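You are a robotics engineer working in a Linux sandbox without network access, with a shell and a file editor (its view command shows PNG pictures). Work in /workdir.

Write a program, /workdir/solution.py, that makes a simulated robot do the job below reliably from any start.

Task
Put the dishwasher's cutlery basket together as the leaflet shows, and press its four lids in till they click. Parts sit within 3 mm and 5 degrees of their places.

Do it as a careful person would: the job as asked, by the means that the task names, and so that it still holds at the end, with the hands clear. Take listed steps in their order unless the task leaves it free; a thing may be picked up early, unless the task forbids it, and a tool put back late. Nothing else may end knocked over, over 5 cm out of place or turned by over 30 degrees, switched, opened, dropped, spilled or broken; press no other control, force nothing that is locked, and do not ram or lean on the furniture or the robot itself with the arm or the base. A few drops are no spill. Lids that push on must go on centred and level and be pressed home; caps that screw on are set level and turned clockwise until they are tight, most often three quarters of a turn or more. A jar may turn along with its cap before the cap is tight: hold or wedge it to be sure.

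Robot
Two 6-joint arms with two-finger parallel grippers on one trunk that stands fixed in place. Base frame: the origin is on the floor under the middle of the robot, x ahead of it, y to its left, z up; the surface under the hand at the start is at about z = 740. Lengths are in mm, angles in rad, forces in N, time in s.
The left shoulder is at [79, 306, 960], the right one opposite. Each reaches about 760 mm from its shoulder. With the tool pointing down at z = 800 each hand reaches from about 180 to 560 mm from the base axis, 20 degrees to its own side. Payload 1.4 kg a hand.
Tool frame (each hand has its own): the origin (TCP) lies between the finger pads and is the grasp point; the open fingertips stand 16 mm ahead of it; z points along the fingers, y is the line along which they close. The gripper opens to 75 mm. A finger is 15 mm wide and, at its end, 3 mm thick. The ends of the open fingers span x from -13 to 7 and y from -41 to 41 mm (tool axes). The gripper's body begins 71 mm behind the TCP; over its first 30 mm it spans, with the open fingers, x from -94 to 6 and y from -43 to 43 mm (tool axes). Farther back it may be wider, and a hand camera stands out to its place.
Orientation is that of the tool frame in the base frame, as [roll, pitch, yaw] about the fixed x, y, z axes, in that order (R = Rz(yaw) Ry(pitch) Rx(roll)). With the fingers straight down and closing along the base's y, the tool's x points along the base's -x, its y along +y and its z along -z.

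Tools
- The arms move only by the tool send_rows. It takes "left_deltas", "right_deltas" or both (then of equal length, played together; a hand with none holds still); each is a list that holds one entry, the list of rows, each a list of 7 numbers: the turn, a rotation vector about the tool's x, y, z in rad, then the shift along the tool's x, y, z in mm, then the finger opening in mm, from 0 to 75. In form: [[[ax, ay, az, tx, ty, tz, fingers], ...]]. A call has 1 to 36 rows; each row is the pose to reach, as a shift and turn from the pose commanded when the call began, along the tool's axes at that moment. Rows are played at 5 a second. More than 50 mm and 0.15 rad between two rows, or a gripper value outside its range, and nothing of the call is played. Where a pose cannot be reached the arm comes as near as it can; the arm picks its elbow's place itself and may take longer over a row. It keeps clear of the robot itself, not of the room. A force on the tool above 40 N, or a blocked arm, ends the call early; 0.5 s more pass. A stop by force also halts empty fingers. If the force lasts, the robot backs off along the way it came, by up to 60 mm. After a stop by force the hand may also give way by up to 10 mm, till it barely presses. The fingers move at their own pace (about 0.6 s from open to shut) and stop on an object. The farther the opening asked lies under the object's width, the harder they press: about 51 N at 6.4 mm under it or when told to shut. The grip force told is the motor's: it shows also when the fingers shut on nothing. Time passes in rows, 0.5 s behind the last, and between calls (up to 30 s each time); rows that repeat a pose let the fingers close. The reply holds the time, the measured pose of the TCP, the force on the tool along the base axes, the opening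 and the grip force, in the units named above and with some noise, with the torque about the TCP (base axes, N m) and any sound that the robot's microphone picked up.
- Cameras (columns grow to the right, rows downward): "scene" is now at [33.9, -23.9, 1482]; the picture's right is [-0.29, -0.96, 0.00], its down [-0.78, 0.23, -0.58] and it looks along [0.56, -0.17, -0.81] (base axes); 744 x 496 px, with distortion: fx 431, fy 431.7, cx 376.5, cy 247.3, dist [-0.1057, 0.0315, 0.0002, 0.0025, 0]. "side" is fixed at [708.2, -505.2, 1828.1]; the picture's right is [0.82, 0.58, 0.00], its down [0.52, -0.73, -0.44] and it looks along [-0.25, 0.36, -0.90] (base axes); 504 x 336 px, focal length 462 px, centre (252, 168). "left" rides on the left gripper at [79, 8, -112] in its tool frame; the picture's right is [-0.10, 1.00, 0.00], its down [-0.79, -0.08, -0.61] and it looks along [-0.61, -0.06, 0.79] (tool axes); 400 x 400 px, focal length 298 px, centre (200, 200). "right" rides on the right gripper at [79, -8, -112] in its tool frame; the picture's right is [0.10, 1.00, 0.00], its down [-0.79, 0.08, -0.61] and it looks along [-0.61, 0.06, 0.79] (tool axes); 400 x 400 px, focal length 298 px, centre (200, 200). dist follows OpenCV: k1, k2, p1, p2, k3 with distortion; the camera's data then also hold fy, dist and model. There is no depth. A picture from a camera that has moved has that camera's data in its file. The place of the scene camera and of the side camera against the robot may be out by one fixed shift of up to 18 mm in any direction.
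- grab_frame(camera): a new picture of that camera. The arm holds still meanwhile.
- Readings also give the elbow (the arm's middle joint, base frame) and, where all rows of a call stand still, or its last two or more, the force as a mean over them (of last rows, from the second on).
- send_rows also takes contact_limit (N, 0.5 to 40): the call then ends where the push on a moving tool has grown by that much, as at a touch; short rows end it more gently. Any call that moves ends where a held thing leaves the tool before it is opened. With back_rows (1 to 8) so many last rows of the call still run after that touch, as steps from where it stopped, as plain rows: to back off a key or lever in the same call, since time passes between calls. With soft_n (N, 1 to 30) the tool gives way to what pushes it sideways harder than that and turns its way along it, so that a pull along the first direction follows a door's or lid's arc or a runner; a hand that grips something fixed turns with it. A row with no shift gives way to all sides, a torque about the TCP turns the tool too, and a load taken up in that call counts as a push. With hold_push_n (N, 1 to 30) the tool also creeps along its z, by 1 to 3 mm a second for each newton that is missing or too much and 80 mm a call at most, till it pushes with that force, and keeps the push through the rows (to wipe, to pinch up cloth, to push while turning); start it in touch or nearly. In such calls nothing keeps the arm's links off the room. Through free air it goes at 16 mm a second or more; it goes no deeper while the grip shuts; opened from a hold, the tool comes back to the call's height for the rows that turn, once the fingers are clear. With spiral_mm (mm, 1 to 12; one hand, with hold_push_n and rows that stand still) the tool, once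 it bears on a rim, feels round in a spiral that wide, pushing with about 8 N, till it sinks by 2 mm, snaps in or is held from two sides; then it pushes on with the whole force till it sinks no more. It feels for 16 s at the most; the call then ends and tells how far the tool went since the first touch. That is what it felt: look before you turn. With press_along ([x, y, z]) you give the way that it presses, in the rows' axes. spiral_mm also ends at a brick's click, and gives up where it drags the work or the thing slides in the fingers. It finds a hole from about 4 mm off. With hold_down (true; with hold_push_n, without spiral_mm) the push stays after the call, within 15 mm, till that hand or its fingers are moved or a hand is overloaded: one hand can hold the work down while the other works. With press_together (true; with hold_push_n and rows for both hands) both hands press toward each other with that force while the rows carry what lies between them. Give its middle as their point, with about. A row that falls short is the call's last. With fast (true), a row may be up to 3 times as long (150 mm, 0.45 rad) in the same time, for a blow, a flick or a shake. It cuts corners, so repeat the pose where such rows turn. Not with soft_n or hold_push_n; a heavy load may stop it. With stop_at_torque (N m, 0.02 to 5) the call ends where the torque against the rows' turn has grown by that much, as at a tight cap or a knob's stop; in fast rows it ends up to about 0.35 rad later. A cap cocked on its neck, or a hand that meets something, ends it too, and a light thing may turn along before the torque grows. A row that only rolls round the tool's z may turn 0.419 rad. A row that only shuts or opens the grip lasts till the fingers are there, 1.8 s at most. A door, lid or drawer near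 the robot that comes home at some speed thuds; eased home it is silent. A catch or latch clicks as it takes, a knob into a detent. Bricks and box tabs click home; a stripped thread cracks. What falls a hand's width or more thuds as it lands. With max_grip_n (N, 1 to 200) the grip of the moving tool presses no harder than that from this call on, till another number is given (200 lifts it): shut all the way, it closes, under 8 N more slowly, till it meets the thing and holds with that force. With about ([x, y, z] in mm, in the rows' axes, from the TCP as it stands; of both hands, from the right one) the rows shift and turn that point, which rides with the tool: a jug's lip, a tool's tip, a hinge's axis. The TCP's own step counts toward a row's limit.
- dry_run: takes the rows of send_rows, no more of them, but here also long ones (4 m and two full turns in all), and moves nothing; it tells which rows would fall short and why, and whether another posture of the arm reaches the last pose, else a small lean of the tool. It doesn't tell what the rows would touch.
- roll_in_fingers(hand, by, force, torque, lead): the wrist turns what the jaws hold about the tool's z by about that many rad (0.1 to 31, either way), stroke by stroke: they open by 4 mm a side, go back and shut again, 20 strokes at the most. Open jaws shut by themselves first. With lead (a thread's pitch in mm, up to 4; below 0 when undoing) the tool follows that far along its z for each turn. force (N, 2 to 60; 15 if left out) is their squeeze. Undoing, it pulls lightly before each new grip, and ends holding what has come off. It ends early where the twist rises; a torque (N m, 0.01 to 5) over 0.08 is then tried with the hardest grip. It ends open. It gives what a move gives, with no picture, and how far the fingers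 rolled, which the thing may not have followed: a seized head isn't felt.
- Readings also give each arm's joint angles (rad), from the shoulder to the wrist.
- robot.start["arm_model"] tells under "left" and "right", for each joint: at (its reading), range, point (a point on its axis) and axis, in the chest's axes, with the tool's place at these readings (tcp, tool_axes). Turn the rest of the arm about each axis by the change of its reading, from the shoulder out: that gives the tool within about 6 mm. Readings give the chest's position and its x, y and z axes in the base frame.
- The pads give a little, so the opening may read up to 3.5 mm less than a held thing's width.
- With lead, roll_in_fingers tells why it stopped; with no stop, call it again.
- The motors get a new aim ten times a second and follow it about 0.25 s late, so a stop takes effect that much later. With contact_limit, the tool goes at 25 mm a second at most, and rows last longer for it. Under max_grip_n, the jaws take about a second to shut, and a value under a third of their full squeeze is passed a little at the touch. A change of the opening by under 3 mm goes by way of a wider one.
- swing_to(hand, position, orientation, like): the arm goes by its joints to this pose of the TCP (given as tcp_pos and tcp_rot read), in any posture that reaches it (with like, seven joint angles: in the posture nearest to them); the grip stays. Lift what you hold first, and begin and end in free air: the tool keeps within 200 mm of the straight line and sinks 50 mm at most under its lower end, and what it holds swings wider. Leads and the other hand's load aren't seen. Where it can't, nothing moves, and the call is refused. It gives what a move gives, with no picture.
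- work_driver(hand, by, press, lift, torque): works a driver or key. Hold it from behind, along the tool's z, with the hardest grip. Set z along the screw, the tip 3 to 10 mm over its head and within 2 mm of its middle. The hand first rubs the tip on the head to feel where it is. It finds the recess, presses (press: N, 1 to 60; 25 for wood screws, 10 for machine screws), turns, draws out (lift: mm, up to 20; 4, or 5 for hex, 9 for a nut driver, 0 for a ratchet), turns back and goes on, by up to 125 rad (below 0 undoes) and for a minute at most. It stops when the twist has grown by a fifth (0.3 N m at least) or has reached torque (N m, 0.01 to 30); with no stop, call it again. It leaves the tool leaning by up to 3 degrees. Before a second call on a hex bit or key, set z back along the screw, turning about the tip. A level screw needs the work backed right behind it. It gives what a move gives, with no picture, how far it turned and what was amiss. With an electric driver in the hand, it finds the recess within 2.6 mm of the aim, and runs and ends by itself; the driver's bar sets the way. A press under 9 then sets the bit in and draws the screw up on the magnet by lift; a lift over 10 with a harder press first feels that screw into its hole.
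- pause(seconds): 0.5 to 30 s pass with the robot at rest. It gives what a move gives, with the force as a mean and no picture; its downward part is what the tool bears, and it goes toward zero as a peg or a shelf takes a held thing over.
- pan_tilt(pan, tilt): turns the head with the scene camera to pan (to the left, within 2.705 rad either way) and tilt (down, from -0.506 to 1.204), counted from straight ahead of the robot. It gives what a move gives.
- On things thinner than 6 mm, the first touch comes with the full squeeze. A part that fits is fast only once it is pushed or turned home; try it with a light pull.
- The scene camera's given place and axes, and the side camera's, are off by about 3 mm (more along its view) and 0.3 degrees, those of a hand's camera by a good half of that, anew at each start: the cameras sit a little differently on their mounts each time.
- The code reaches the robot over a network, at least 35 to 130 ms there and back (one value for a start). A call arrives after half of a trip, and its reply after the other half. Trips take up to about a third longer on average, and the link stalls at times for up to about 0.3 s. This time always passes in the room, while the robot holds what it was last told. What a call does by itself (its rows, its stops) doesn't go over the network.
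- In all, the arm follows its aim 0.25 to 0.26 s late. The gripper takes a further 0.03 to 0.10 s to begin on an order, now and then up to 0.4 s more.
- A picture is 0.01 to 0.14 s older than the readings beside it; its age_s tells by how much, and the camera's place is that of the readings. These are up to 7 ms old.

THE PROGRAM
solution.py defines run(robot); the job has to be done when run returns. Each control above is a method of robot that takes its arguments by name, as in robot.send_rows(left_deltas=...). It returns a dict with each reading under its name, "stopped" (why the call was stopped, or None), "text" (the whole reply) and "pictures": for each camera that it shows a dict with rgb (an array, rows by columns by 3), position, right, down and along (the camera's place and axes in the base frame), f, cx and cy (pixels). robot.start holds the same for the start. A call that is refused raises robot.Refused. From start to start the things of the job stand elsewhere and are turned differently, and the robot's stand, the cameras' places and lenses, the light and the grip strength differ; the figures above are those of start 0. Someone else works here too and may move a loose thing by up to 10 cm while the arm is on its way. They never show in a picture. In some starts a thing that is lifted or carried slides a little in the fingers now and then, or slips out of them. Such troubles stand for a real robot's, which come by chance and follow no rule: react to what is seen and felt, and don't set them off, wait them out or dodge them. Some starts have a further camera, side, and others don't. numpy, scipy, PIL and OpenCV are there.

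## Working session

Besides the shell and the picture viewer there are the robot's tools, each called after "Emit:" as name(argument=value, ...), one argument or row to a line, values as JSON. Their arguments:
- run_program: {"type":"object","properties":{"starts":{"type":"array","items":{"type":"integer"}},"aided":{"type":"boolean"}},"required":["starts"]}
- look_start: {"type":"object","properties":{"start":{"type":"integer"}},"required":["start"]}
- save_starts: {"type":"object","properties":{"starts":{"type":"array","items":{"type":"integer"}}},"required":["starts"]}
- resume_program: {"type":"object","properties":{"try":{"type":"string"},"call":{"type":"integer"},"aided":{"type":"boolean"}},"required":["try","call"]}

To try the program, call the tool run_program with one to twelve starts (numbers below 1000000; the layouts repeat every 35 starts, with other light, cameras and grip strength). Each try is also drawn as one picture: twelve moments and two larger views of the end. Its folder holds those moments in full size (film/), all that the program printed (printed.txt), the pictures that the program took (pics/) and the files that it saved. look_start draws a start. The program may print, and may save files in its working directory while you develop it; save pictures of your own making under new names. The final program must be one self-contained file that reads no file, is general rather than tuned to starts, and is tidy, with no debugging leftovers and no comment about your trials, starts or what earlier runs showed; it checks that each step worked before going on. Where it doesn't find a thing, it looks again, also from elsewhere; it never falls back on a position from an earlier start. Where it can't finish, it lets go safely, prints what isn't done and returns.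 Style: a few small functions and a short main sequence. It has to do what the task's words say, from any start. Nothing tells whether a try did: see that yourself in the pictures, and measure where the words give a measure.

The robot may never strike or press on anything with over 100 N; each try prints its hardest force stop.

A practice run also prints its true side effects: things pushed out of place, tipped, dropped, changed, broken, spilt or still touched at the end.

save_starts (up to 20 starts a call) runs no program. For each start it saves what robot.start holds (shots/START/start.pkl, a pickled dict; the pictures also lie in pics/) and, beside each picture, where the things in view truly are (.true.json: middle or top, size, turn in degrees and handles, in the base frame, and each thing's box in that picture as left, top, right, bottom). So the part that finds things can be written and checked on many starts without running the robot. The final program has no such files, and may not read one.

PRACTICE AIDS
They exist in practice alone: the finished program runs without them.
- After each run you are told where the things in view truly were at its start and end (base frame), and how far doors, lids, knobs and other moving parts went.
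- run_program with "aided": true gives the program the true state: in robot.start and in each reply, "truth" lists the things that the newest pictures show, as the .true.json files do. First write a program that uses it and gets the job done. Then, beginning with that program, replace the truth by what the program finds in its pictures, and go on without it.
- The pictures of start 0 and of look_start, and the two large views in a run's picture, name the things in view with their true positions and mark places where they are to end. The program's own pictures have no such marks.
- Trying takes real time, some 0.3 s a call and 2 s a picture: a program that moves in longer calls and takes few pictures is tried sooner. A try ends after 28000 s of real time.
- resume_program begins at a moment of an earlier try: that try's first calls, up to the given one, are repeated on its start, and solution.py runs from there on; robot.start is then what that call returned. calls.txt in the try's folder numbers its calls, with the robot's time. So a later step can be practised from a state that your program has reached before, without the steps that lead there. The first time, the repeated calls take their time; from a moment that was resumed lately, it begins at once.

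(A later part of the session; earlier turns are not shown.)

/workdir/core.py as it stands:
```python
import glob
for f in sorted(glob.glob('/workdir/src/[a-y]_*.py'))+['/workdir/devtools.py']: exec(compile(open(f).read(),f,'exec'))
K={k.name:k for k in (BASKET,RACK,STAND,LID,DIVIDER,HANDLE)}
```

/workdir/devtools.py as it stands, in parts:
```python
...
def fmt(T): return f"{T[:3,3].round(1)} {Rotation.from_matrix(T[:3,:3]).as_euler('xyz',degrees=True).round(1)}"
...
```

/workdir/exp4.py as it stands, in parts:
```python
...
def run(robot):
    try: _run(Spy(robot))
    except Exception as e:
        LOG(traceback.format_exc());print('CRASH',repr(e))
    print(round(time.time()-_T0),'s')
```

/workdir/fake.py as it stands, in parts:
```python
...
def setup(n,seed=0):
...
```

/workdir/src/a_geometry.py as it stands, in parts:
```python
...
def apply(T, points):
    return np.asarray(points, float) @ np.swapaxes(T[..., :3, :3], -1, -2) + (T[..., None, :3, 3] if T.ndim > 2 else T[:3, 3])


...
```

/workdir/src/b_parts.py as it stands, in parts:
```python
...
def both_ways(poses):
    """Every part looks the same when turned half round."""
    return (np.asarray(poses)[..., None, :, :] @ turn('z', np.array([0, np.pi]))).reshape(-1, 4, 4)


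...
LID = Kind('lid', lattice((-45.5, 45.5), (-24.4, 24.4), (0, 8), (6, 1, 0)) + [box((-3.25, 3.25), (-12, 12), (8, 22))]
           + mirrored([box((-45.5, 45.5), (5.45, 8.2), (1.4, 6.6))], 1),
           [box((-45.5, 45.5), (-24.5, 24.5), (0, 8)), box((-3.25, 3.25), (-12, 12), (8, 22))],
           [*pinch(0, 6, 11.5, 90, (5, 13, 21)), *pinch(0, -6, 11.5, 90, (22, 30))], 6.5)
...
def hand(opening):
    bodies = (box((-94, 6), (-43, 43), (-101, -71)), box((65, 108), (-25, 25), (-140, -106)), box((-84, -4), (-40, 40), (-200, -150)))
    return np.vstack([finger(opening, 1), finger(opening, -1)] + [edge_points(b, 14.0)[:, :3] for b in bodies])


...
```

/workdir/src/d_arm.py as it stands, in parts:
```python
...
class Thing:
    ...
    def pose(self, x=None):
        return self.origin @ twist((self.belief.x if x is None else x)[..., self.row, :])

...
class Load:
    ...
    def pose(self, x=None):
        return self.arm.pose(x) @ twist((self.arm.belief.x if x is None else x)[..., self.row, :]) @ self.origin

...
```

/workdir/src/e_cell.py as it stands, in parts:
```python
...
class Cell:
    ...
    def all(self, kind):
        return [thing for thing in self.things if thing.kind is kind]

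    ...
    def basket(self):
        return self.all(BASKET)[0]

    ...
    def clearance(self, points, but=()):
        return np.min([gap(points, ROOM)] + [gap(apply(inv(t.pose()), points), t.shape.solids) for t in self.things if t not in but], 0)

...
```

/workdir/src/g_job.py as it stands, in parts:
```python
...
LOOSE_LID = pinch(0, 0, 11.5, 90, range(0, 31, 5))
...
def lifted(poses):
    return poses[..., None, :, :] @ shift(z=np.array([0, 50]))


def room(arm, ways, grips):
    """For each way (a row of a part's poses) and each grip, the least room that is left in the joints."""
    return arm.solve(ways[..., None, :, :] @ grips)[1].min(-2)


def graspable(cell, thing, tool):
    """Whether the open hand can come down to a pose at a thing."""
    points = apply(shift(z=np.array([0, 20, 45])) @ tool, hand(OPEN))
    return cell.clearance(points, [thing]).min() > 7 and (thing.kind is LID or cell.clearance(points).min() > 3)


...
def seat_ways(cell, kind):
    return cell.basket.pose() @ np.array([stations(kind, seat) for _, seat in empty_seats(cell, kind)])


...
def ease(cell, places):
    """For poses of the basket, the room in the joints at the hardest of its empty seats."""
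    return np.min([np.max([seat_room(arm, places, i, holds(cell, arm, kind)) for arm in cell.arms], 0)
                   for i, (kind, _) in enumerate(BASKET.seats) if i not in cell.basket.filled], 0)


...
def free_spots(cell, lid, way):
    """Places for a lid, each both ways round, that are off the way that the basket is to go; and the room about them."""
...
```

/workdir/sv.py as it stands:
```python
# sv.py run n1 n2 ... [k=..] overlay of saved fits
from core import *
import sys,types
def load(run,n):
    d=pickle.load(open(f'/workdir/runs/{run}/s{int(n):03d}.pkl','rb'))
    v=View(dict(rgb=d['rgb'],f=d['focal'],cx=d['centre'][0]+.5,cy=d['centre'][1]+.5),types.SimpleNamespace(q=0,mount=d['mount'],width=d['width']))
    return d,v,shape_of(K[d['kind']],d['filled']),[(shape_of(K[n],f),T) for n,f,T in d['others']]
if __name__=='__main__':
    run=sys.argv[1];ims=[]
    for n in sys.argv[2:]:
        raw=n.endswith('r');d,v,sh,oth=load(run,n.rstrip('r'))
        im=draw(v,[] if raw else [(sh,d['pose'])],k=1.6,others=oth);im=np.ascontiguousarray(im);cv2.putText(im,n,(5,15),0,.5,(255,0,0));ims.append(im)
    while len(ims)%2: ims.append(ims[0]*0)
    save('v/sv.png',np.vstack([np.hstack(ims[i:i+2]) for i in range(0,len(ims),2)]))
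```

Emit:
run_program(
  starts=[8,9,10,11,12,13,14,15,16,17],
  aided=false,
)

```text
start 8: the program ran to its end; ended at 451 s after 285 calls; force stops 0; side effects: none; picture: runs/024_start8/film.png
truly, at the start (base frame, mm): dishwasher cutlery basket middle [489.0, -47.0, 787.0], turned -94.0 degrees; basket divider middle [459.0, 221.0, 787.0], turned 36.0 degrees; basket divider middle [482.0, 188.0, 787.0], turned 36.0 degrees; basket divider middle [506.0, 156.0, 787.0], turned 36.0 degrees; basket handle middle [560.0, -221.0, 813.0], turned -7.0 degrees; slotted basket lid middle [341.0, 229.0, 751.0], turned -157.0 degrees; slotted basket lid middle [355.0, 105.0, 751.0], turned 77.0 degrees; slotted basket lid middle [292.0, -46.0, 751.0], turned 156.0 degrees; slotted basket lid middle [303.0, -221.0, 751.0], turned -61.0 degrees; toothed window arm middle [274.0, 380.0, 746.0], turned -88.0 degrees; gear cover middle [278.0, 551.0, 752.0], turned -90.0 degrees; toothed window arm middle [358.0, 380.0, 746.0], turned -93.0 degrees; bronze foot bearing middle [375.0, 506.0, 746.0], turned -90.0 degrees; thumb nut middle [375.0, 566.0, 747.0], turned -90.0 degrees; spacer ring middle [450.0, 361.0, 744.0], turned -90.0 degrees; handle stand middle [560.0, -221.0, 751.0], turned -7.0 degrees
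truly, at the end (base frame, mm): dishwasher cutlery basket middle [465.0, -32.0, 787.0], turned -103.0 degrees; basket divider middle [455.0, -80.0, 785.0], turned -13.0 degrees; basket divider middle [465.0, -32.0, 785.0], turned -13.0 degrees; basket divider middle [477.0, 16.0, 785.0], turned -13.0 degrees; basket handle middle [466.0, -32.0, 811.0], turned 77.0 degrees; slotted basket lid middle [503.0, 12.0, 838.0], turned -103.0 degrees; slotted basket lid middle [451.0, 24.0, 838.0], turned 77.0 degrees; slotted basket lid middle [428.0, -76.0, 838.0], turned -104.0 degrees; slotted basket lid middle [480.0, -88.0, 838.0], turned -103.0 degrees; toothed window arm middle [274.0, 380.0, 746.0], turned -88.0 degrees; toothed window arm middle [358.0, 380.0, 746.0], turned -93.0 degrees; gear cover middle [278.0, 551.0, 752.0], turned -90.0 degrees; bronze foot bearing middle [375.0, 506.0, 746.0], turned -90.0 degrees; bamboo linen tray middle [450.0, -455.0, 762.0], turned -90.0 degrees; spacer ring middle [450.0, 361.0, 744.0], turned -90.0 degrees; thumb nut middle [375.0, 566.0, 747.0], turned -90.0 degrees
the basket is put together
666 s

start 9: the program ran to its end; ended at 543 s after 342 calls; force stops 0; side effects: none; picture: runs/024_start9/film.png
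truly, at the start (base frame, mm): dishwasher cutlery basket middle [543.0, -71.0, 787.0], turned -87.0 degrees; basket divider middle [467.0, 163.0, 787.0], turned -26.0 degrees; basket divider middle [450.0, 127.0, 787.0], turned -26.0 degrees; basket divider middle [432.0, 90.0, 787.0], turned -26.0 degrees; basket handle middle [496.0, -285.0, 813.0], turned 11.0 degrees; slotted basket lid middle [305.0, 134.0, 751.0], turned -35.0 degrees; slotted basket lid middle [407.0, -15.0, 751.0], turned 56.0 degrees; slotted basket lid middle [414.0, -180.0, 751.0], turned -100.0 degrees; slotted basket lid middle [321.0, -218.0, 751.0], turned 96.0 degrees; gear cover middle [328.0, 501.0, 752.0], turned -90.0 degrees; toothed window arm middle [323.0, 330.0, 746.0], turned -88.0 degrees; bronze foot bearing middle [425.0, 456.0, 746.0], turned -90.0 degrees; toothed window arm middle [407.0, 330.0, 746.0], turned -93.0 degrees; thumb nut middle [425.0, 516.0, 747.0], turned -90.0 degrees; handle stand middle [496.0, -285.0, 751.0], turned 11.0 degrees; spacer ring middle [500.0, 311.0, 744.0], turned -90.0 degrees
truly, at the end (base frame, mm): dishwasher cutlery basket middle [464.0, -114.0, 787.0], turned -132.0 degrees; basket divider middle [431.0, -151.0, 785.0], turned -42.0 degrees; basket divider middle [497.0, -78.0, 785.0], turned -42.0 degrees; basket divider middle [464.0, -115.0, 785.0], turned -42.0 degrees; basket handle middle [464.0, -115.0, 811.0], turned 48.0 degrees; slotted basket lid middle [410.0, -134.0, 838.0], turned -132.0 degrees; slotted basket lid middle [479.0, -58.0, 838.0], turned 49.0 degrees; slotted basket lid middle [449.0, -170.0, 838.0], turned -132.0 degrees; slotted basket lid middle [519.0, -94.0, 838.0], turned 47.0 degrees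; gear cover middle [328.0, 501.0, 752.0], turned -90.0 degrees; toothed window arm middle [323.0, 330.0, 746.0], turned -88.0 degrees; toothed window arm middle [407.0, 330.0, 746.0], turned -93.0 degrees; bronze foot bearing middle [425.0, 456.0, 746.0], turned -90.0 degrees; thumb nut middle [425.0, 516.0, 747.0], turned -90.0 degrees; handle stand middle [496.0, -285.0, 751.0], turned 11.0 degrees; bamboo linen tray middle [500.0, -505.0, 762.0], turned -90.0 degrees
the basket is put together
771 s

start 10: the program ran to its end; ended at 556 s after 329 calls; force stops 0; side effects: none; picture: runs/024_start10/film.png
truly, at the start (base frame, mm): dishwasher cutlery basket middle [536.0, -50.0, 787.0], turned 80.0 degrees; basket divider middle [537.0, 190.0, 787.0], turned 7.0 degrees; basket divider middle [542.0, 151.0, 787.0], turned 7.0 degrees; basket divider middle [547.0, 111.0, 787.0], turned 7.0 degrees; basket handle middle [525.0, -232.0, 813.0], turned 6.0 degrees; slotted basket lid middle [387.0, 159.0, 751.0], turned 11.0 degrees; slotted basket lid middle [401.0, 7.0, 751.0], turned -115.0 degrees; slotted basket lid middle [309.0, 39.0, 751.0], turned 93.0 degrees; slotted basket lid middle [323.0, -177.0, 751.0], turned -174.0 degrees; toothed window arm middle [324.0, 380.0, 746.0], turned -88.0 degrees; gear cover middle [328.0, 551.0, 752.0], turned -90.0 degrees; handle stand middle [525.0, -232.0, 751.0], turned 6.0 degrees; toothed window arm middle [408.0, 380.0, 746.0], turned -93.0 degrees; bronze foot bearing middle [425.0, 506.0, 746.0], turned -90.0 degrees; thumb nut middle [425.0, 566.0, 747.0], turned -90.0 degrees; spacer ring middle [500.0, 361.0, 744.0], turned -90.0 degrees
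truly, at the end (base frame, mm): dishwasher cutlery basket middle [457.0, -51.0, 787.0], turned 89.0 degrees; basket divider middle [456.0, -100.0, 785.0], turned -1.0 degrees; basket divider middle [457.0, -51.0, 785.0], turned -1.0 degrees; basket divider middle [458.0, -1.0, 785.0], turned -1.0 degrees; basket handle middle [457.0, -51.0, 811.0], turned 89.0 degrees; slotted basket lid middle [485.0, 0.0, 838.0], turned 89.0 degrees; slotted basket lid middle [483.0, -103.0, 838.0], turned -91.0 degrees; slotted basket lid middle [430.0, -102.0, 838.0], turned -91.0 degrees; slotted basket lid middle [431.0, 1.0, 838.0], turned -91.0 degrees; toothed window arm middle [324.0, 380.0, 746.0], turned -88.0 degrees; toothed window arm middle [408.0, 380.0, 746.0], turned -93.0 degrees; gear cover middle [328.0, 551.0, 752.0], turned -90.0 degrees; bronze foot bearing middle [425.0, 506.0, 746.0], turned -90.0 degrees; thumb nut middle [425.0, 566.0, 747.0], turned -90.0 degrees; spacer ring middle [500.0, 361.0, 744.0], turned -90.0 degrees; spacer ring middle [500.0, 303.0, 744.0], turned -90.0 degrees
the basket is put together
725 s

start 11: the program ran to its end; ended at 500 s after 285 calls; force stops 0; side effects: none; picture: runs/024_start11/film.png
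truly, at the start (base frame, mm): dishwasher cutlery basket middle [401.0, -50.0, 787.0], turned -91.0 degrees; basket divider middle [375.0, 184.0, 787.0], turned 13.0 degrees; basket divider middle [384.0, 145.0, 787.0], turned 13.0 degrees; basket divider middle [393.0, 106.0, 787.0], turned 13.0 degrees; basket handle middle [458.0, -286.0, 813.0], turned -1.0 degrees; slotted basket lid middle [237.0, 199.0, 751.0], turned -175.0 degrees; slotted basket lid middle [248.0, 34.0, 751.0], turned 4.0 degrees; slotted basket lid middle [259.0, -69.0, 751.0], turned -5.0 degrees; slotted basket lid middle [221.0, -239.0, 751.0], turned 66.0 degrees; handle stand middle [458.0, -286.0, 751.0], turned -1.0 degrees; divider stand middle [384.0, 145.0, 751.0], turned 13.0 degrees; spacer ring middle [400.0, 253.0, 744.0], turned -90.0 degrees; track shoe middle [460.0, 253.0, 746.0], turned -90.0 degrees; bamboo linen tray middle [400.0, -505.0, 762.0], turned -90.0 degrees; leaflet middle [649.0, -30.0, 873.0], turned -88.0 degrees; spacer ring middle [400.0, 311.0, 744.0], turned -90.0 degrees
truly, at the end (base frame, mm): dishwasher cutlery basket middle [395.0, -49.0, 787.0], turned -90.0 degrees; basket divider middle [395.0, -98.0, 785.0], turned 0.0 degrees; basket divider middle [394.0, -49.0, 785.0], turned 0.0 degrees; basket divider middle [395.0, 0.0, 785.0], turned 0.0 degrees; basket handle middle [394.0, -49.0, 811.0], turned 90.0 degrees; slotted basket lid middle [237.0, 199.0, 751.0], turned -175.0 degrees; slotted basket lid middle [368.0, -101.0, 838.0], turned 90.0 degrees; slotted basket lid middle [368.0, 2.0, 838.0], turned 90.0 degrees; slotted basket lid middle [421.0, -101.0, 838.0], turned 90.0 degrees; toothed window arm middle [224.0, 330.0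, 746.0], turned -88.0 degrees; gear cover middle [228.0, 501.0, 752.0], turned -90.0 degrees; toothed window arm middle [308.0, 330.0, 746.0], turned -93.0 degrees; thumb nut middle [325.0, 516.0, 747.0], turned -90.0 degrees; spacer ring middle [400.0, 311.0, 744.0], turned -90.0 degrees; bamboo linen tray middle [400.0, -505.0, 762.0], turned -90.0 degrees; handle stand middle [458.0, -286.0, 751.0], turned -1.0 degrees
trouble: the lid is not where it was
trouble: the lid is not where it was
trouble: the right arm was stopped on its way
trouble: a lid is out of reach
trouble: a lid is out of reach
trouble: a lid is out of reach
trouble: a lid is out of reach
trouble: a lid is out of reach
trouble: a lid is out of reach
trouble: a lid is out of reach
trouble: a lid is out of reach
trouble: a lid is out of reach
trouble: a lid is out of reach
not put in: lid
702 s

start 12: the program ran to its end; ended at 559 s after 337 calls; force stops 0; side effects: none; picture: runs/024_start12/film.png
truly, at the start (base frame, mm): dishwasher cutlery basket middle [526.0, -115.0, 787.0], turned -94.0 degrees; basket divider middle [454.0, 109.0, 787.0], turned 1.0 degrees; basket divider middle [455.0, 69.0, 787.0], turned 1.0 degrees; basket divider middle [455.0, 29.0, 787.0], turned 1.0 degrees; basket handle middle [469.0, -289.0, 813.0], turned 6.0 degrees; slotted basket lid middle [333.0, 177.0, 751.0], turned -47.0 degrees; slotted basket lid middle [273.0, 31.0, 751.0], turned 134.0 degrees; slotted basket lid middle [289.0, -100.0, 751.0], turned 37.0 degrees; slotted basket lid middle [321.0, -201.0, 751.0], turned 178.0 degrees; gear cover middle [278.0, 501.0, 752.0], turned -90.0 degrees; toothed window arm middle [274.0, 330.0, 746.0], turned -88.0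 degrees; bronze foot bearing middle [375.0, 456.0, 746.0], turned -90.0 degrees; toothed window arm middle [358.0, 330.0, 746.0], turned -93.0 degrees; thumb nut middle [375.0, 516.0, 747.0], turned -90.0 degrees; handle stand middle [469.0, -289.0, 751.0], turned 6.0 degrees; spacer ring middle [450.0, 311.0, 744.0], turned -90.0 degrees
truly, at the end (base frame, mm): dishwasher cutlery basket middle [521.0, -118.0, 787.0], turned -92.0 degrees; basket divider middle [522.0, -69.0, 785.0], turned -1.0 degrees; basket divider middle [520.0, -118.0, 785.0], turned -1.0 degrees; basket divider middle [519.0, -168.0, 785.0], turned -2.0 degrees; basket handle middle [520.0, -118.0, 811.0], turned 88.0 degrees; slotted basket lid middle [549.0, -68.0, 838.0], turned -92.0 degrees; slotted basket lid middle [546.0, -171.0, 838.0], turned -92.0 degrees; slotted basket lid middle [495.0, -66.0, 838.0], turned -92.0 degrees; slotted basket lid middle [492.0, -169.0, 838.0], turned 88.0 degrees; toothed window arm middle [274.0, 330.0, 746.0], turned -88.0 degrees; gear cover middle [278.0, 501.0, 752.0], turned -90.0 degrees; toothed window arm middle [358.0, 330.0, 746.0], turned -93.0 degrees; bronze foot bearing middle [375.0, 456.0, 746.0], turned -90.0 degrees; thumb nut middle [375.0, 516.0, 747.0], turned -90.0 degrees; bamboo linen tray middle [450.0, -505.0, 762.0], turned -90.0 degrees; spacer ring middle [450.0, 311.0, 744.0], turned -90.0 degrees
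trouble: the lid is not where it was
the basket is put together
788 s

start 13: the program ran to its end; ended at 446 s after 251 calls; force stops 0; side effects: none; picture: runs/024_start13/film.png
truly, at the start (base frame, mm): dishwasher cutlery basket middle [469.0, 32.0, 787.0], turned 179.0 degrees; basket divider middle [449.0, 292.0, 787.0], turned 5.0 degrees; basket divider middle [453.0, 252.0, 787.0], turned 5.0 degrees; basket divider middle [456.0, 212.0, 787.0], turned 5.0 degrees; basket handle middle [478.0, -86.0, 813.0], turned -8.0 degrees; slotted basket lid middle [318.0, 280.0, 751.0], turned -74.0 degrees; slotted basket lid middle [286.0, 120.0, 751.0], turned 75.0 degrees; slotted basket lid middle [275.0, -42.0, 751.0], turned -81.0 degrees; slotted basket lid middle [341.0, -198.0, 751.0], turned 168.0 degrees; toothed window arm middle [274.0, 430.0, 746.0], turned -88.0 degrees; gear cover middle [278.0, 601.0, 752.0], turned -90.0 degrees; toothed window arm middle [358.0, 430.0, 746.0], turned -93.0 degrees; handle stand middle [478.0, -86.0, 751.0], turned -8.0 degrees; bronze foot bearing middle [375.0, 556.0, 746.0], turned -90.0 degrees; thumb nut middle [375.0, 616.0, 747.0], turned -90.0 degrees; spacer ring middle [450.0, 411.0, 744.0], turned -90.0 degrees
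truly, at the end (base frame, mm): dishwasher cutlery basket middle [465.0, 34.0, 787.0], turned 180.0 degrees; basket divider middle [515.0, 34.0, 785.0], turned -90.0 degrees; basket divider middle [466.0, 34.0, 785.0], turned -90.0 degrees; basket divider middle [416.0, 35.0, 785.0], turned -90.0 degrees; basket handle middle [465.0, 34.0, 811.0], turned 0.0 degrees; slotted basket lid middle [318.0, 280.0, 751.0], turned -74.0 degrees; slotted basket lid middle [414.0, 61.0, 838.0], turned -1.0 degrees; slotted basket lid middle [288.0, -145.0, 751.0], turned -60.0 degrees; slotted basket lid middle [413.0, 8.0, 838.0], turned 179.0 degrees; toothed window arm middle [274.0, 430.0, 746.0], turned -88.0 degrees; toothed window arm middle [358.0, 430.0, 746.0], turned -93.0 degrees; bamboo linen tray middle [450.0, -405.0, 762.0], turned -90.0 degrees; gear cover middle [278.0, 601.0, 752.0], turned -90.0 degrees; spacer ring middle [450.0, 411.0, 744.0], turned -90.0 degrees; bronze foot bearing middle [375.0, 556.0, 746.0], turned -90.0 degrees; spacer ring middle [450.0, 353.0, 744.0], turned -90.0 degrees
trouble: the lid is not where it was
trouble: a pose is out of reach
trouble: a pose is out of reach
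trouble: a pose is out of reach
trouble: a pose is out of reach
trouble: a pose is out of reach
trouble: a pose is out of reach
trouble: a pose is out of reach
trouble: a pose is out of reach
trouble: a pose is out of reach
trouble: a pose is out of reach
trouble: a pose is out of reach
trouble: a pose is out of reach
not put in: lid, lid
581 s

start 14: the program ran to its end; ended at 565 s after 335 calls; force stops 0; side effects: none; picture: runs/024_start14/film.png
truly, at the start (base frame, mm): dishwasher cutlery basket middle [509.0, -99.0, 787.0], turned -2.0 degrees; basket divider middle [517.0, 250.0, 787.0], turned 5.0 degrees; basket divider middle [520.0, 210.0, 787.0], turned 5.0 degrees; basket divider middle [523.0, 170.0, 787.0], turned 5.0 degrees; basket handle middle [467.0, -199.0, 813.0], turned -2.0 degrees; slotted basket lid middle [385.0, 227.0, 751.0], turned -151.0 degrees; slotted basket lid middle [356.0, 55.0, 751.0], turned 50.0 degrees; slotted basket lid middle [301.0, -115.0, 751.0], turned 88.0 degrees; slotted basket lid middle [523.0, 62.0, 751.0], turned -177.0 degrees; gear cover middle [328.0, 551.0, 752.0], turned -90.0 degrees; toothed window arm middle [323.0, 380.0, 746.0], turned -88.0 degrees; toothed window arm middle [407.0, 380.0, 746.0], turned -93.0 degrees; bronze foot bearing middle [425.0, 506.0, 746.0], turned -90.0 degrees; handle stand middle [467.0, -199.0, 751.0], turned -2.0 degrees; thumb nut middle [425.0, 566.0, 747.0], turned -90.0 degrees; spacer ring middle [500.0, 361.0, 744.0], turned -90.0 degrees
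truly, at the end (base frame, mm): dishwasher cutlery basket middle [396.0, -88.0, 787.0], turned 1.0 degrees; basket divider middle [445.0, -87.0, 785.0], turned -89.0 degrees; basket divider middle [396.0, -88.0, 785.0], turned -89.0 degrees; basket divider middle [347.0, -88.0, 785.0], turned -89.0 degrees; basket handle middle [396.0, -88.0, 811.0], turned 1.0 degrees; slotted basket lid middle [448.0, -114.0, 838.0], turned 1.0 degrees; slotted basket lid middle [344.0, -62.0, 838.0], turned 1.0 degrees; slotted basket lid middle [345.0, -115.0, 838.0], turned -179.0 degrees; slotted basket lid middle [447.0, -60.0, 838.0], turned -179.0 degrees; toothed window arm middle [323.0, 380.0, 746.0], turned -88.0 degrees; toothed window arm middle [407.0, 380.0, 746.0], turned -93.0 degrees; gear cover middle [328.0, 551.0, 752.0], turned -90.0 degrees; bronze foot bearing middle [425.0, 506.0, 746.0], turned -90.0 degrees; thumb nut middle [425.0, 566.0, 747.0], turned -90.0 degrees; bamboo linen tray middle [500.0, -455.0, 762.0], turned -90.0 degrees; spacer ring middle [500.0, 361.0, 744.0], turned -90.0 degrees
the basket is put together
813 s

start 15: the program ran to its end; ended at 499 s after 325 calls; force stops 0; side effects: none; picture: runs/024_start15/film.png
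truly, at the start (base frame, mm): dishwasher cutlery basket middle [525.0, -52.0, 787.0], turned 68.0 degrees; basket divider middle [494.0, 234.0, 787.0], turned 23.0 degrees; basket divider middle [509.0, 197.0, 787.0], turned 23.0 degrees; basket divider middle [524.0, 160.0, 787.0], turned 23.0 degrees; basket handle middle [394.0, -233.0, 813.0], turned 15.0 degrees; slotted basket lid middle [332.0, 210.0, 751.0], turned 150.0 degrees; slotted basket lid middle [357.0, 92.0, 751.0], turned 122.0 degrees; slotted basket lid middle [341.0, -38.0, 751.0], turned -59.0 degrees; slotted basket lid middle [242.0, -156.0, 751.0], turned 98.0 degrees; toothed window arm middle [273.0, 380.0, 746.0], turned -88.0 degrees; gear cover middle [278.0, 551.0, 752.0], turned -90.0 degrees; toothed window arm middle [357.0, 380.0, 746.0], turned -93.0 degrees; bronze foot bearing middle [375.0, 506.0, 746.0], turned -90.0 degrees; handle stand middle [394.0, -233.0, 751.0], turned 15.0 degrees; thumb nut middle [375.0, 566.0, 747.0], turned -90.0 degrees; spacer ring middle [450.0, 361.0, 744.0], turned -90.0 degrees
truly, at the end (base frame, mm): dishwasher cutlery basket middle [471.0, -4.0, 787.0], turned 76.0 degrees; basket divider middle [459.0, -52.0, 785.0], turned -14.0 degrees; basket divider middle [471.0, -4.0, 785.0], turned -14.0 degrees; basket divider middle [484.0, 44.0, 785.0], turned -14.0 degrees; basket handle middle [472.0, -3.0, 811.0], turned 76.0 degrees; slotted basket lid middle [510.0, 40.0, 838.0], turned 76.0 degrees; slotted basket lid middle [433.0, -47.0, 838.0], turned 76.0 degrees; slotted basket lid middle [458.0, 53.0, 838.0], turned -104.0 degrees; slotted basket lid middle [485.0, -60.0, 838.0], turned -104.0 degrees; toothed window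 arm middle [273.0, 380.0, 746.0], turned -88.0 degrees; toothed window arm middle [357.0, 380.0, 746.0], turned -93.0 degrees; gear cover middle [278.0, 551.0, 752.0], turned -90.0 degrees; bronze foot bearing middle [375.0, 506.0, 746.0], turned -90.0 degrees; spacer ring middle [450.0, 361.0, 744.0], turned -90.0 degrees; thumb nut middle [375.0, 566.0, 747.0], turned -90.0 degrees; bamboo linen tray middle [450.0, -455.0, 762.0], turned -90.0 degrees
the basket is put together
739 s

start 16: the program ran to its end; ended at 497 s after 300 calls; force stops 0; side effects: none; picture: runs/024_start16/film.png
truly, at the start (base frame, mm): dishwasher cutlery basket middle [481.0, 3.0, 787.0], turned -104.0 degrees; basket divider middle [470.0, 283.0, 787.0], turned 1.0 degrees; basket divider middle [470.0, 243.0, 787.0], turned 1.0 degrees; basket divider middle [471.0, 203.0, 787.0], turned 1.0 degrees; basket handle middle [469.0, -194.0, 813.0], turned 12.0 degrees; slotted basket lid middle [265.0, 289.0, 751.0], turned 127.0 degrees; slotted basket lid middle [324.0, 160.0, 751.0], turned -75.0 degrees; slotted basket lid middle [272.0, 12.0, 751.0], turned 133.0 degrees; slotted basket lid middle [310.0, -100.0, 751.0], turned 155.0 degrees; handle stand middle [469.0, -194.0, 751.0], turned 12.0 degrees; divider stand middle [470.0, 243.0, 751.0], turned 1.0 degrees; spacer ring middle [450.0, 353.0, 744.0], turned -90.0 degrees; toothed window arm middle [274.0, 430.0, 746.0], turned -88.0 degrees; bamboo linen tray middle [450.0, -405.0, 762.0], turned -90.0 degrees; track shoe middle [510.0, 353.0, 746.0], turned -90.0 degrees; toothed window arm middle [358.0, 430.0, 746.0], turned -93.0 degrees
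truly, at the end (base frame, mm): dishwasher cutlery basket middle [475.0, 2.0, 787.0], turned -105.0 degrees; basket divider middle [463.0, -45.0, 785.0], turned -15.0 degrees; basket divider middle [475.0, 2.0, 785.0], turned -15.0 degrees; basket divider middle [487.0, 50.0, 785.0], turned -15.0 degrees; basket handle middle [475.0, 2.0, 811.0], turned 75.0 degrees; slotted basket lid middle [488.0, -55.0, 838.0], turned -104.0 degrees; slotted basket lid middle [514.0, 45.0, 838.0], turned -105.0 degrees; slotted basket lid middle [436.0, -41.0, 838.0], turned -105.0 degrees; slotted basket lid middle [462.0, 59.0, 838.0], turned -104.0 degrees; toothed window arm middle [274.0, 430.0, 746.0], turned -88.0 degrees; toothed window arm middle [358.0, 430.0, 746.0], turned -93.0 degrees; bamboo linen tray middle [450.0, -405.0, 762.0], turned -90.0 degrees; gear cover middle [278.0, 601.0, 752.0], turned -90.0 degrees; spacer ring middle [450.0, 411.0, 744.0], turned -90.0 degrees; spacer ring middle [450.0, 353.0, 744.0], turned -90.0 degrees; thumb nut middle [375.0, 616.0, 747.0], turned -90.0 degrees
the basket is put together
706 s

start 17: the program ran to its end; ended at 463 s after 294 calls; force stops 0; side effects: none; picture: runs/024_start17/film.png
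truly, at the start (base frame, mm): dishwasher cutlery basket middle [422.0, 94.0, 787.0], turned -117.0 degrees; basket divider middle [476.0, 340.0, 787.0], turned 0.0 degrees; basket divider middle [476.0, 300.0, 787.0], turned 0.0 degrees; basket divider middle [476.0, 260.0, 787.0], turned 0.0 degrees; basket handle middle [537.0, -143.0, 813.0], turned -17.0 degrees; slotted basket lid middle [262.0, 243.0, 751.0], turned 107.0 degrees; slotted basket lid middle [356.0, 274.0, 751.0], turned -79.0 degrees; slotted basket lid middle [255.0, 53.0, 751.0], turned 19.0 degrees; slotted basket lid middle [323.0, -91.0, 751.0], turned 83.0 degrees; toothed window arm middle [274.0, 480.0, 746.0], turned -88.0 degrees; toothed window arm middle [358.0, 480.0, 746.0], turned -93.0 degrees; gear cover middle [278.0, 651.0, 752.0], turned -90.0 degrees; bronze foot bearing middle [375.0, 606.0, 746.0], turned -90.0 degrees; thumb nut middle [375.0, 666.0, 747.0], turned -90.0 degrees; spacer ring middle [450.0, 461.0, 744.0], turned -90.0 degrees; spacer ring middle [450.0, 403.0, 744.0], turned -90.0 degrees
truly, at the end (base frame, mm): dishwasher cutlery basket middle [417.0, 92.0, 787.0], turned -116.0 degrees; basket divider middle [396.0, 48.0, 785.0], turned -25.0 degrees; basket divider middle [417.0, 92.0, 785.0], turned -25.0 degrees; basket divider middle [438.0, 136.0, 785.0], turned -26.0 degrees; basket handle middle [418.0, 92.0, 811.0], turned 64.0 degrees; slotted basket lid middle [419.0, 34.0, 838.0], turned 65.0 degrees; slotted basket lid middle [415.0, 150.0, 838.0], turned -116.0 degrees; slotted basket lid middle [371.0, 57.0, 838.0], turned 64.0 degrees; slotted basket lid middle [464.0, 127.0, 838.0], turned 65.0 degrees; toothed window arm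 middle [274.0, 480.0, 746.0], turned -88.0 degrees; toothed window arm middle [358.0, 480.0, 746.0], turned -93.0 degrees; spacer ring middle [450.0, 403.0, 744.0], turned -90.0 degrees; bamboo linen tray middle [450.0, -355.0, 762.0], turned -90.0 degrees; spacer ring middle [450.0, 461.0, 744.0], turned -90.0 degrees; divider stand middle [476.0, 300.0, 751.0], turned 0.0 degrees; bronze foot bearing middle [375.0, 606.0, 746.0], turned -90.0 degrees
the basket is put together
679 s
```

```bash
cd /workdir; ls runs/024_start11 | grep -v "^s[0-9]"; grep -c RETRY runs/024_*/log.txt | tr '\n' ' '; grep -n -B14 -A3 "TROUBLE" runs/024_start11/log.txt | tr -s ' ' | sed 's/\[ /[/g; s/ \]/]/g' | cut -c1-150 | head -90
```

```text
calls.txt
film
film.png
joints.pkl
log.txt
pics
printed.txt
solution.py
runs/024_start10/log.txt:0 runs/024_start11/log.txt:0 runs/024_start12/log.txt:0 runs/024_start13/log.txt:0 runs/024_start14/log.txt:0 runs/024_start15/log.txt:1 runs/024_start16/log.txt:0 runs/024_start17/log.txt:0 runs/024_start8/log.txt:0 runs/024_start9/log.txt:1 289-[430 c189] advance push 0 short 1.7 err [-0.3 0.15 -0.02 -0.72 -1.27 1.42] z 88.7
290-[432 c190] advance push 5 short 1.2 err [-0.53 0.36 -0.28 0.06 -2.58 0.73] z 88.0
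291-[435 c191] !! None ['heard: snap']
292-[435 c191] advance push 10 short -0.0 err [-0.65 0.36 -0.06 -1.37 -2.83 -0.6] z 86.7
293-[437 c192] advance push 1 short 0.2 err [-0.41 0.15 -0.02 -1.12 -1.61 -0.11] z 87.2
294-[437 c192] ===== done lid 7
295-[442 c195] see#178 left Thing basket s 98.6 q 0.37 innov [-0.06 0.04 0.1 0.76 0.91 0.06]
296-[442 c195] plan left lid None grip 2 room 0.7
297-[442 c195] travel left [256.8 30.6 866.4] [-180. 21. 92.5] arc 0 spare 0.0
298-[449 c197] see#179 left Thing lid s 0.2 q 0.0 innov [0.19 0.15 0.02 -1.31 1.19 -0.64]
299-[449 c197] see#180 left Thing lid s 0.2 q 0.0 innov [0.19 0.15 0.02 -1.31 1.19 -0.64]
300-[449 c197] see#181 left Thing lid s 0.2 q 0.0 innov [0.18 0.15 0.02 -1.29 1.13 -0.71]
301-[450 c197] see#182 left Thing lid s 0.2 q 0.0 innov [0.18 0.15 0.03 -1.31 1.14 -0.71]
302-[450 c197] see#183 left Thing lid s 0.2 q 0.0 innov [0.18 0.15 0.01 -1.32 1.14 -0.66]
303:[450 c197] TROUBLE the lid is not where it was
304-[453 c198] travel left [178.4 127.6 976.7] [180. 10. 126.2] arc 0 spare 52.5
305-[457 c200] travel left [123.6 191.6 976.7] [180. 10. 123.2] arc 0 spare 63.0
306-[460 c202] see#184 left Thing lid s 3.2 q 0.38 innov [-0.02 0.1 -0.15 -1.72 0.71 0.81]
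--
339-[480 c207] see#213 right Thing rack s 5.9 q 0.98 innov [-0.06 0.05 0.16 -1.81 0.83 -0.81]
340-[480 c207] see#214 right Thing rack s 5.9 q 0.98 innov [-0.06 0.04 0.16 -1.82 0.82 -0.8]
341-[480 c207] see#215 right Thing lid s 5.5 q 0.28 innov [0.03 0.01 0. -0.65 0.25 0.02]
342-[480 c207] see#216 right Thing lid s 5.5 q 0.28 innov [0.03 0.01 0.01 -0.64 0.22 0.06]
343-[480 c207] see#217 right Thing lid s 5.4 q 0.28 innov [0.02 0.01 0. -0.71 0.26 -0.01]
344-[480 c207] plan left lid None grip 3 room 0.45
345-[480 c207] travel right [260. -400. 1000.] [180. 0. 180.] arc 0 spare 63.9
346-[487 c208] travel left [247.2 -40.7 866.3] [-180. 22. 91.7] arc 0 spare 9.8
347-[494 c210] see#218 left Thing lid s 27.7 q 0.44 innov [-0.63 0.14 0.01 0.86 -2. 1.45]
348-[499 c214] see#219 left Thing lid s 23.6 q 0.38 innov [-0.24 0.15 -0.06 0.41 -0.1 -0.03]
349-[499 c214] see#220 left Thing lid s 23.6 q 0.38 innov [-0.24 0.15 -0.06 0.41 -0.1 -0.03]
350-[499 c214] see#221 left Thing lid s 23.7 q 0.38 innov [-0.25 0.18 -0.03 0.41 -0.14 -0.08]
351-[499 c214] see#222 left Thing lid s 23.7 q 0.38 innov [-0.26 0.18 -0.02 0.41 -0.13 -0.07]
352-[500 c214] see#223 left Thing lid s 23.6 q 0.37 innov [-0.25 0.19 -0.01 0.42 -0.15 -0.06]
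353:[500 c214] TROUBLE the lid is not where it was
354-[503 c215] travel left [183.7 54.1 976.7] [-180. 10. 118.] arc 0 spare 48.8
355-[507 c217] travel left [132.2 118.8 976.7] [180. 10. 113.5] arc 0 spare 63.0
356-[511 c219] see#224 left Thing lid s 3.1 q 0.43 innov [0.05 -0.01 -0.07 -0.21 0.82 -0.27]
--
413-[608 c248] advance push 10 short -0.5 err [-0.42 0.47 -0.15 -0.23 -2.04 -1.03] z 86.0
414-[611 c249] advance push 1 short 0.7 err [-0.12 0.04 -0.02 0.42 -0.39 0.62] z 87.7
415-[611 c249] ===== done lid 5
416-[617 c252] see#266 left Thing basket s 114.3 q 0.44 innov [0.02 0.07 0.3 -1.76 0.38 -0.11]
417-[617 c252] plan right lid None grip 0 room 0.44
418-[617 c252] plan right lid None grip 0 room 0.41
419-[617 c252] plan right lid None grip 0 room 0.38
420-[617 c252] travel left [260. 400. 1000.] [180. 0. 180.] arc 0.08 spare -1.3
421-[623 c253] travel right [224.4 -242.7 867.5] [180. 0. 155.1] arc 0 spare 22.2
422-[628 c255] see#267 right Thing lid s 46.7 q 0.75 innov [-0.03 -0.1 0.14 0.6 1.62 1.58]
423-[630 c257] see#268 right Thing lid s 30.8 q 0.48 innov [0.01 -0.01 0.01 0.6 0.3 -0.02]
424-[635 c260] grasp lid miss [0.01 -0.02 0.03 -0.18 0.24 0.55] after [0.02 -0.07 0.09 -0.52 -0.28 0.44] width 5.9
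425-[640 c261] travel right [232.1 -238.9 817.] [-180. 0. -90.] arc 0.16 spare -2.4
426-[644 c262] !! None ["right hand out of reach, approached as far as the arm can: row 8 (row 8: the arm would meet the robot's body; short by 2.0 mm
427:[644 c262] TROUBLE the right arm was stopped on its way
428-[647 c263] travel right [434.3 -110.1 911.6] [176.9 8.1 178.5] arc 0 spare -0.8
429-[654 c265] see#269 right Thing basket s 70.9 q 0.37 innov [-0.09 0.11 0.38 1.7 0.11 -0.92]
430-[654 c265] see#270 right Load lid s 63.5 q 0.93 innov [-0.61 -0.1 0.07 0.27 -0.37 0.46]
--
433-[654 c265] see#273 right Load lid s 63.5 q 0.93 innov [-0.61 -0.1 0.07 0.27 -0.36 0.46]
434-[654 c265] gauge [0.11 0.27 -0.06 0.14 -0.11 -0.43] width 5.8
435-[664 c270] see#274 right Thing basket s 100.9 q 0.41 innov [0.22 0.05 -0.13 -1.07 -0.89 0.59]
436-[672 c274] advance push 0 short 1.2 err [0.26 0.15 0.25 -2.04 -0.06 0.86] z 97.9
437-[677 c275] advance push 0 short 2.2 err [0.6 0.29 0.31 -0.76 -0.18 1.66] z 92.1
438-[679 c276] advance push 0.7 short 1.5 err [0.6 0.29 0.07 0.25 0.22 0.96] z 91.4
439-[681 c277] advance push 0 short 2.8 err [0.26 0.07 0.2 -0.97 -1.74 2.64] z 89.6
440-[683 c278] advance push 5 short 1.8 err [0.31 -0.05 0.02 1.51 -0.51 1.64] z 88.6
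441-[686 c279] advance push 10 short 0.9 err [0.26 -0.16 0.13 0.96 -0.74 0.63] z 87.6
442-[687 c280] !! None ['heard: snap']
443-[687 c280] advance push 15 short -0.2 err [0.08 -0.22 0.02 1.59 -0.82 -0.38] z 86.6
444-[689 c281] advance push 1 short 1.5 err [-0.03 0.07 0.09 0.15 -1.58 1.42] z 88.4
445-[689 c281] ===== done lid 4
446-[694 c284] see#275 right Thing basket s 101.6 q 0.4 innov [-0.22 0.04 0.09 0.47 1.13 0.97]
447:[694 c284] TROUBLE a lid is out of reach
448:[695 c284] TROUBLE a lid is out of reach
449:[695 c284] TROUBLE a lid is out of reach
450:[695 c284] TROUBLE a lid is out of reach
451:[695 c284] TROUBLE a lid is out of reach
452:[696 c284] TROUBLE a lid is out of reach
453:[696 c284] TROUBLE a lid is out of reach
454:[696 c284] TROUBLE a lid is out of reach
455:[697 c284] TROUBLE a lid is out of reach
456:[697 c284] TROUBLE a lid is out of reach
457-[697 c284] travel right [260. -400. 1000.] [180. 0. 180.] arc 0 spare 0.0
```

```bash
cd /workdir && for r in 13 12; do echo == $r; grep -n -B12 -A3 "TROUBLE" runs/024_start$r/log.txt | tr -s ' ' | sed 's/\[ /[/g; s/ \]/]/g' | cut -c1-150 | head -45; done
```

```text
== 13
266-[342 c158] advance push 0.0 short -1.7 err [0.15 0.25 0.15 -0.86 1.23 -2.13] z 12.2
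267-[344 c159] advance push 0.0 short 1.2 err [-0.07 0.08 -0.05 -0.91 -0.78 1.06] z 3.3
268-[344 c159] ===== done handle 3
269-[349 c162] see#170 left Thing basket s 92.2 q 0.47 innov [-0.12 -0.16 -0.24 -0.25 -1.41 0.92]
270-[349 c162] plan right lid None grip 4 room 0.64
271-[349 c162] travel left [260. 400. 1000.] [180. 0. 180.] arc 0.08 spare -1.2
272-[353 c163] travel right [335.1 -211.4 865.4] [-180. 30. -101.6] arc 0 spare 52.3
273-[358 c165] see#171 right Thing lid s 2.6 q 0.04 innov [0.25 0.05 0.97 -2.45 -6.77 1.4]
274-[358 c165] see#172 right Thing lid s 2.6 q 0.04 innov [0.25 0.05 0.97 -2.45 -6.77 1.4]
275-[358 c165] see#173 right Thing lid s 2.6 q 0.04 innov [0.25 0.06 0.97 -2.39 -6.63 1.5]
276-[358 c165] see#174 right Thing lid s 2.5 q 0.04 innov [0.17 0.19 0.91 -2.1 -6.11 2.]
277-[358 c165] see#175 right Thing lid s 2.6 q 0.04 innov [0.24 0.07 1.01 -2.4 -6.71 1.42]
278:[358 c165] TROUBLE the lid is not where it was
279-[360 c166] travel right [260. -400. 1000.] [180. 0. 180.] arc 0 spare 108.1
280-[364 c167] travel left [259.2 -77.1 965.8] [180. 15. 119.2] arc 0 spare 78.1
281-[368 c169] travel left [214. -31.6 977.5] [180. 10. 116.5] arc 0 spare 78.3
--
366-[518 c230] travel left [272.6 -41.9 867.5] [180. -0. 9.3] arc 0 spare 10.1
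367-[528 c233] see#228 left Thing lid s 59.2 q 0.92 innov [-0.28 0.23 -0.11 -0.03 -2.47 3.89]
368-[531 c236] see#229 left Thing lid s 63.4 q 0.96 innov [0. -0.02 -0.03 0.14 -0.09 0.26]
369-[538 c241] grasp lid miss [0.11 -0.19 -0.03 -0.32 -0.51 0.61] after [0.23 -0.19 -0.03 -0.05 -0.97 0.7] width 6.2
370-[542 c242] travel left [285.2 -144.2 816.9] [180. 0.2 30.] arc 0 spare 4.9
371-[548 c244] see#230 left Load lid s 64.9 q 0.94 innov [-0.87 -0.05 0.05 0.01 -1.3 1.]
372-[548 c244] see#231 left Load lid s 64.9 q 0.94 innov [-0.89 -0.03 0.04 0.02 -1.31 1.]
373-[548 c244] see#232 left Load lid s 64.9 q 0.94 innov [-0.9 -0.04 0.05 0.01 -1.31 1.01]
374-[548 c244] see#233 left Load lid s 65.0 q 0.94 innov [-0.88 -0.03 0.05 0.02 -1.31 1.]
375-[548 c244] gauge [0.02 0.84 -0.03 0.85 -0.01 -0.92] width 6.2
376-[554 c246] aside [285.5 -144.1 740.] [0. 0. 120.] [286. -145.1 740.5] [-0.1 0.3 119.9]
377-[559 c249] see#234 left Thing lid s 58.7 q 0.94 innov [-0.08 0.09 -0.01 -1.35 -0.26 1.45]
378:[559 c249] TROUBLE a pose is out of reach
379-[562 c250] drag left [462.4 38.5 739.8] [-0. 0.2 0.6] -> [370. 65. 740.] [0. 0. 30.] lids 0 ease [0.85]
380:[562 c250] TROUBLE a pose is out of reach
381-[563 c250] drag left [462.4 38.5 739.8] [-0. 0.2 0.6] -> [370. 65. 740.] [0. 0. 30.] lids 0 ease [0.85]
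382:[563 c250] TROUBLE a pose is out of reach
383-[563 c250] drag left [462.4 38.5 739.8] [-0. 0.2 0.6] -> [370. 65. 740.] [0. 0. 30.] lids 0 ease [0.85]
384:[563 c250] TROUBLE a pose is out of reach
385-[564 c250] drag left [462.4 38.5 739.8] [-0. 0.2 0.6] -> [370. 65. 740.] [0. 0. 30.] lids 0 ease [0.85]
386:[564 c250] TROUBLE a pose is out of reach
387-[565 c250] drag left [462.4 38.5 739.8] [-0. 0.2 0.6] -> [370. 65. 740.] [0. 0. 30.] lids 0 ease [0.85]
388:[565 c250] TROUBLE a pose is out of reach
389-[565 c250] drag left [462.4 38.5 739.8] [-0. 0.2 0.6] -> [370. 65. 740.] [0. 0. 30.] lids 0 ease [0.85]
390:[565 c250] TROUBLE a pose is out of reach
391-[566 c250] drag left [462.4 38.5 739.8] [-0. 0.2 0.6] -> [370. 65. 740.] [0. 0. 30.] lids 0 ease [0.85]
392:[566 c250] TROUBLE a pose is out of reach
393-[567 c250] drag left [462.4 38.5 739.8] [-0. 0.2 0.6] -> [370. 65. 740.] [0. 0. 30.] lids 0 ease [0.85]
== 12
313-[517 c221] !! None ['heard: snap']
314-[517 c221] advance push 15 short -3.8 err [-1.19 0.07 0.23 -0.34 -4.4 -4.39] z 82.4
315-[521 c222] advance push 1 short 0.2 err [-0.22 0.4 0.18 -0.34 -1.39 -0.22] z 86.6
316-[521 c222] ===== done lid 7
317-[528 c225] see#188 right Thing basket s 95.0 q 0.41 innov [0.04 0.07 0.51 0.7 0.93 -0.21]
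318-[528 c225] plan right lid None grip 2 room 0.3
319-[528 c225] travel right [323.9 175.6 866.4] [-180. 21. -138.] arc 0 spare -0.3
320-[535 c227] see#189 right Thing lid s 0.4 q 0.01 innov [0.02 -0. -0.05 0.48 0.45 -0.09]
321-[535 c227] see#190 right Thing lid s 0.4 q 0.01 innov [0.02 -0. -0.05 0.48 0.45 -0.09]
322-[535 c227] see#191 right Thing lid s 0.4 q 0.01 innov [0.02 -0. -0.04 0.47 0.41 -0.09]
323-[535 c227] see#192 right Thing lid s 0.4 q 0.01 innov [0.02 0. -0.05 0.48 0.43 -0.09]
324-[535 c227] see#193 right Thing lid s 0.4 q 0.01 innov [0.03 0. -0.03 0.49 0.48 -0.09]
325:[535 c227] TROUBLE the lid is not where it was
326-[538 c228] travel right [260. -400. 1000.] [180. 0. 180.] arc 0 spare 46.0
327-[544 c229] travel left [207.8 219.5 977.7] [180. 10. 154.7] arc 0 spare 75.8
328-[549 c231] travel left [164.1 256.9 944.4] [180. 10. 162.4] arc 0 spare 31.0
```

```bash
cd /workdir && python3 sv.py 024_start11 179r 218 219 268 && cat > t20.py <<'E'
from fake import *
robot,cell=setup(19,0);core.Cell=lambda r:cell
core.run(robot)
print(fmt(cell.basket.pose()),cell.basket.filled,[fmt(l.pose()) for l in cell.all(LID)],cell.area)
ways=seat_ways(cell,LID)
for arm in cell.arms:
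    print(arm.name,room(arm,ways,LID.grips))
print([[cell.clearance(apply(w[0]@g,hand(14.)),cell.all(LID)).round(1) for g in LID.grips] for w in ways])
print('ease',ease(cell,cell.basket.pose()[None]))
lid=cell.all(LID)[0]
for arm in cell.arms: print(arm.name,room(arm,lifted(both_ways(lid.pose())),LOOSE_LID))
print([[graspable(cell,lid,p@g) for g in LOOSE_LID] for p in both_ways(lid.pose())])
sp,fr=free_spots(cell,lid,cell.basket.pose()[None]);print(len(sp))
E
python3 t20.py
```

```text
[ 415. -115.  740.] [   0.    0. -165.] frozenset({0, 1, 2, 3, 4, 6, 7}) ['[ 240. -160.  740.] [ 0.  0. 59.]'] [[ 178.55 -311.82]
 [ 543.49  217.76]]
left [[-1.75 -1.19 -0.65 -0.43  0.07]
 [-2.05 -2.61 -3.17 -3.44 -3.99]]
right [[ 0.07  0.01 -0.06 -0.1  -0.21]
 [ 0.13  0.14  0.14  0.13  0.1 ]]
[[np.float64(12.5), np.float64(11.8), np.float64(7.4), np.float64(0.0), np.float64(0.0)], [np.float64(0.0), np.float64(0.0), np.float64(0.0), np.float64(6.5), np.float64(10.5)]]
ease [0.13]
left [[-0.37 -0.39 -0.42 -0.45 -0.48 -0.51 -0.7 ]
 [-0.1   0.17  0.43  0.65  0.79  0.92  1.05]]
right [[ 0.31  0.24  0.16  0.09  0.01 -0.07 -0.15]
 [ 0.6   0.56  0.52  0.49  0.47  0.45  0.44]]
[[np.False_, np.False_, np.False_, np.False_, True, True, True], [np.False_, np.False_, np.False_, np.False_, np.False_, np.False_, np.False_]]
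3270
```

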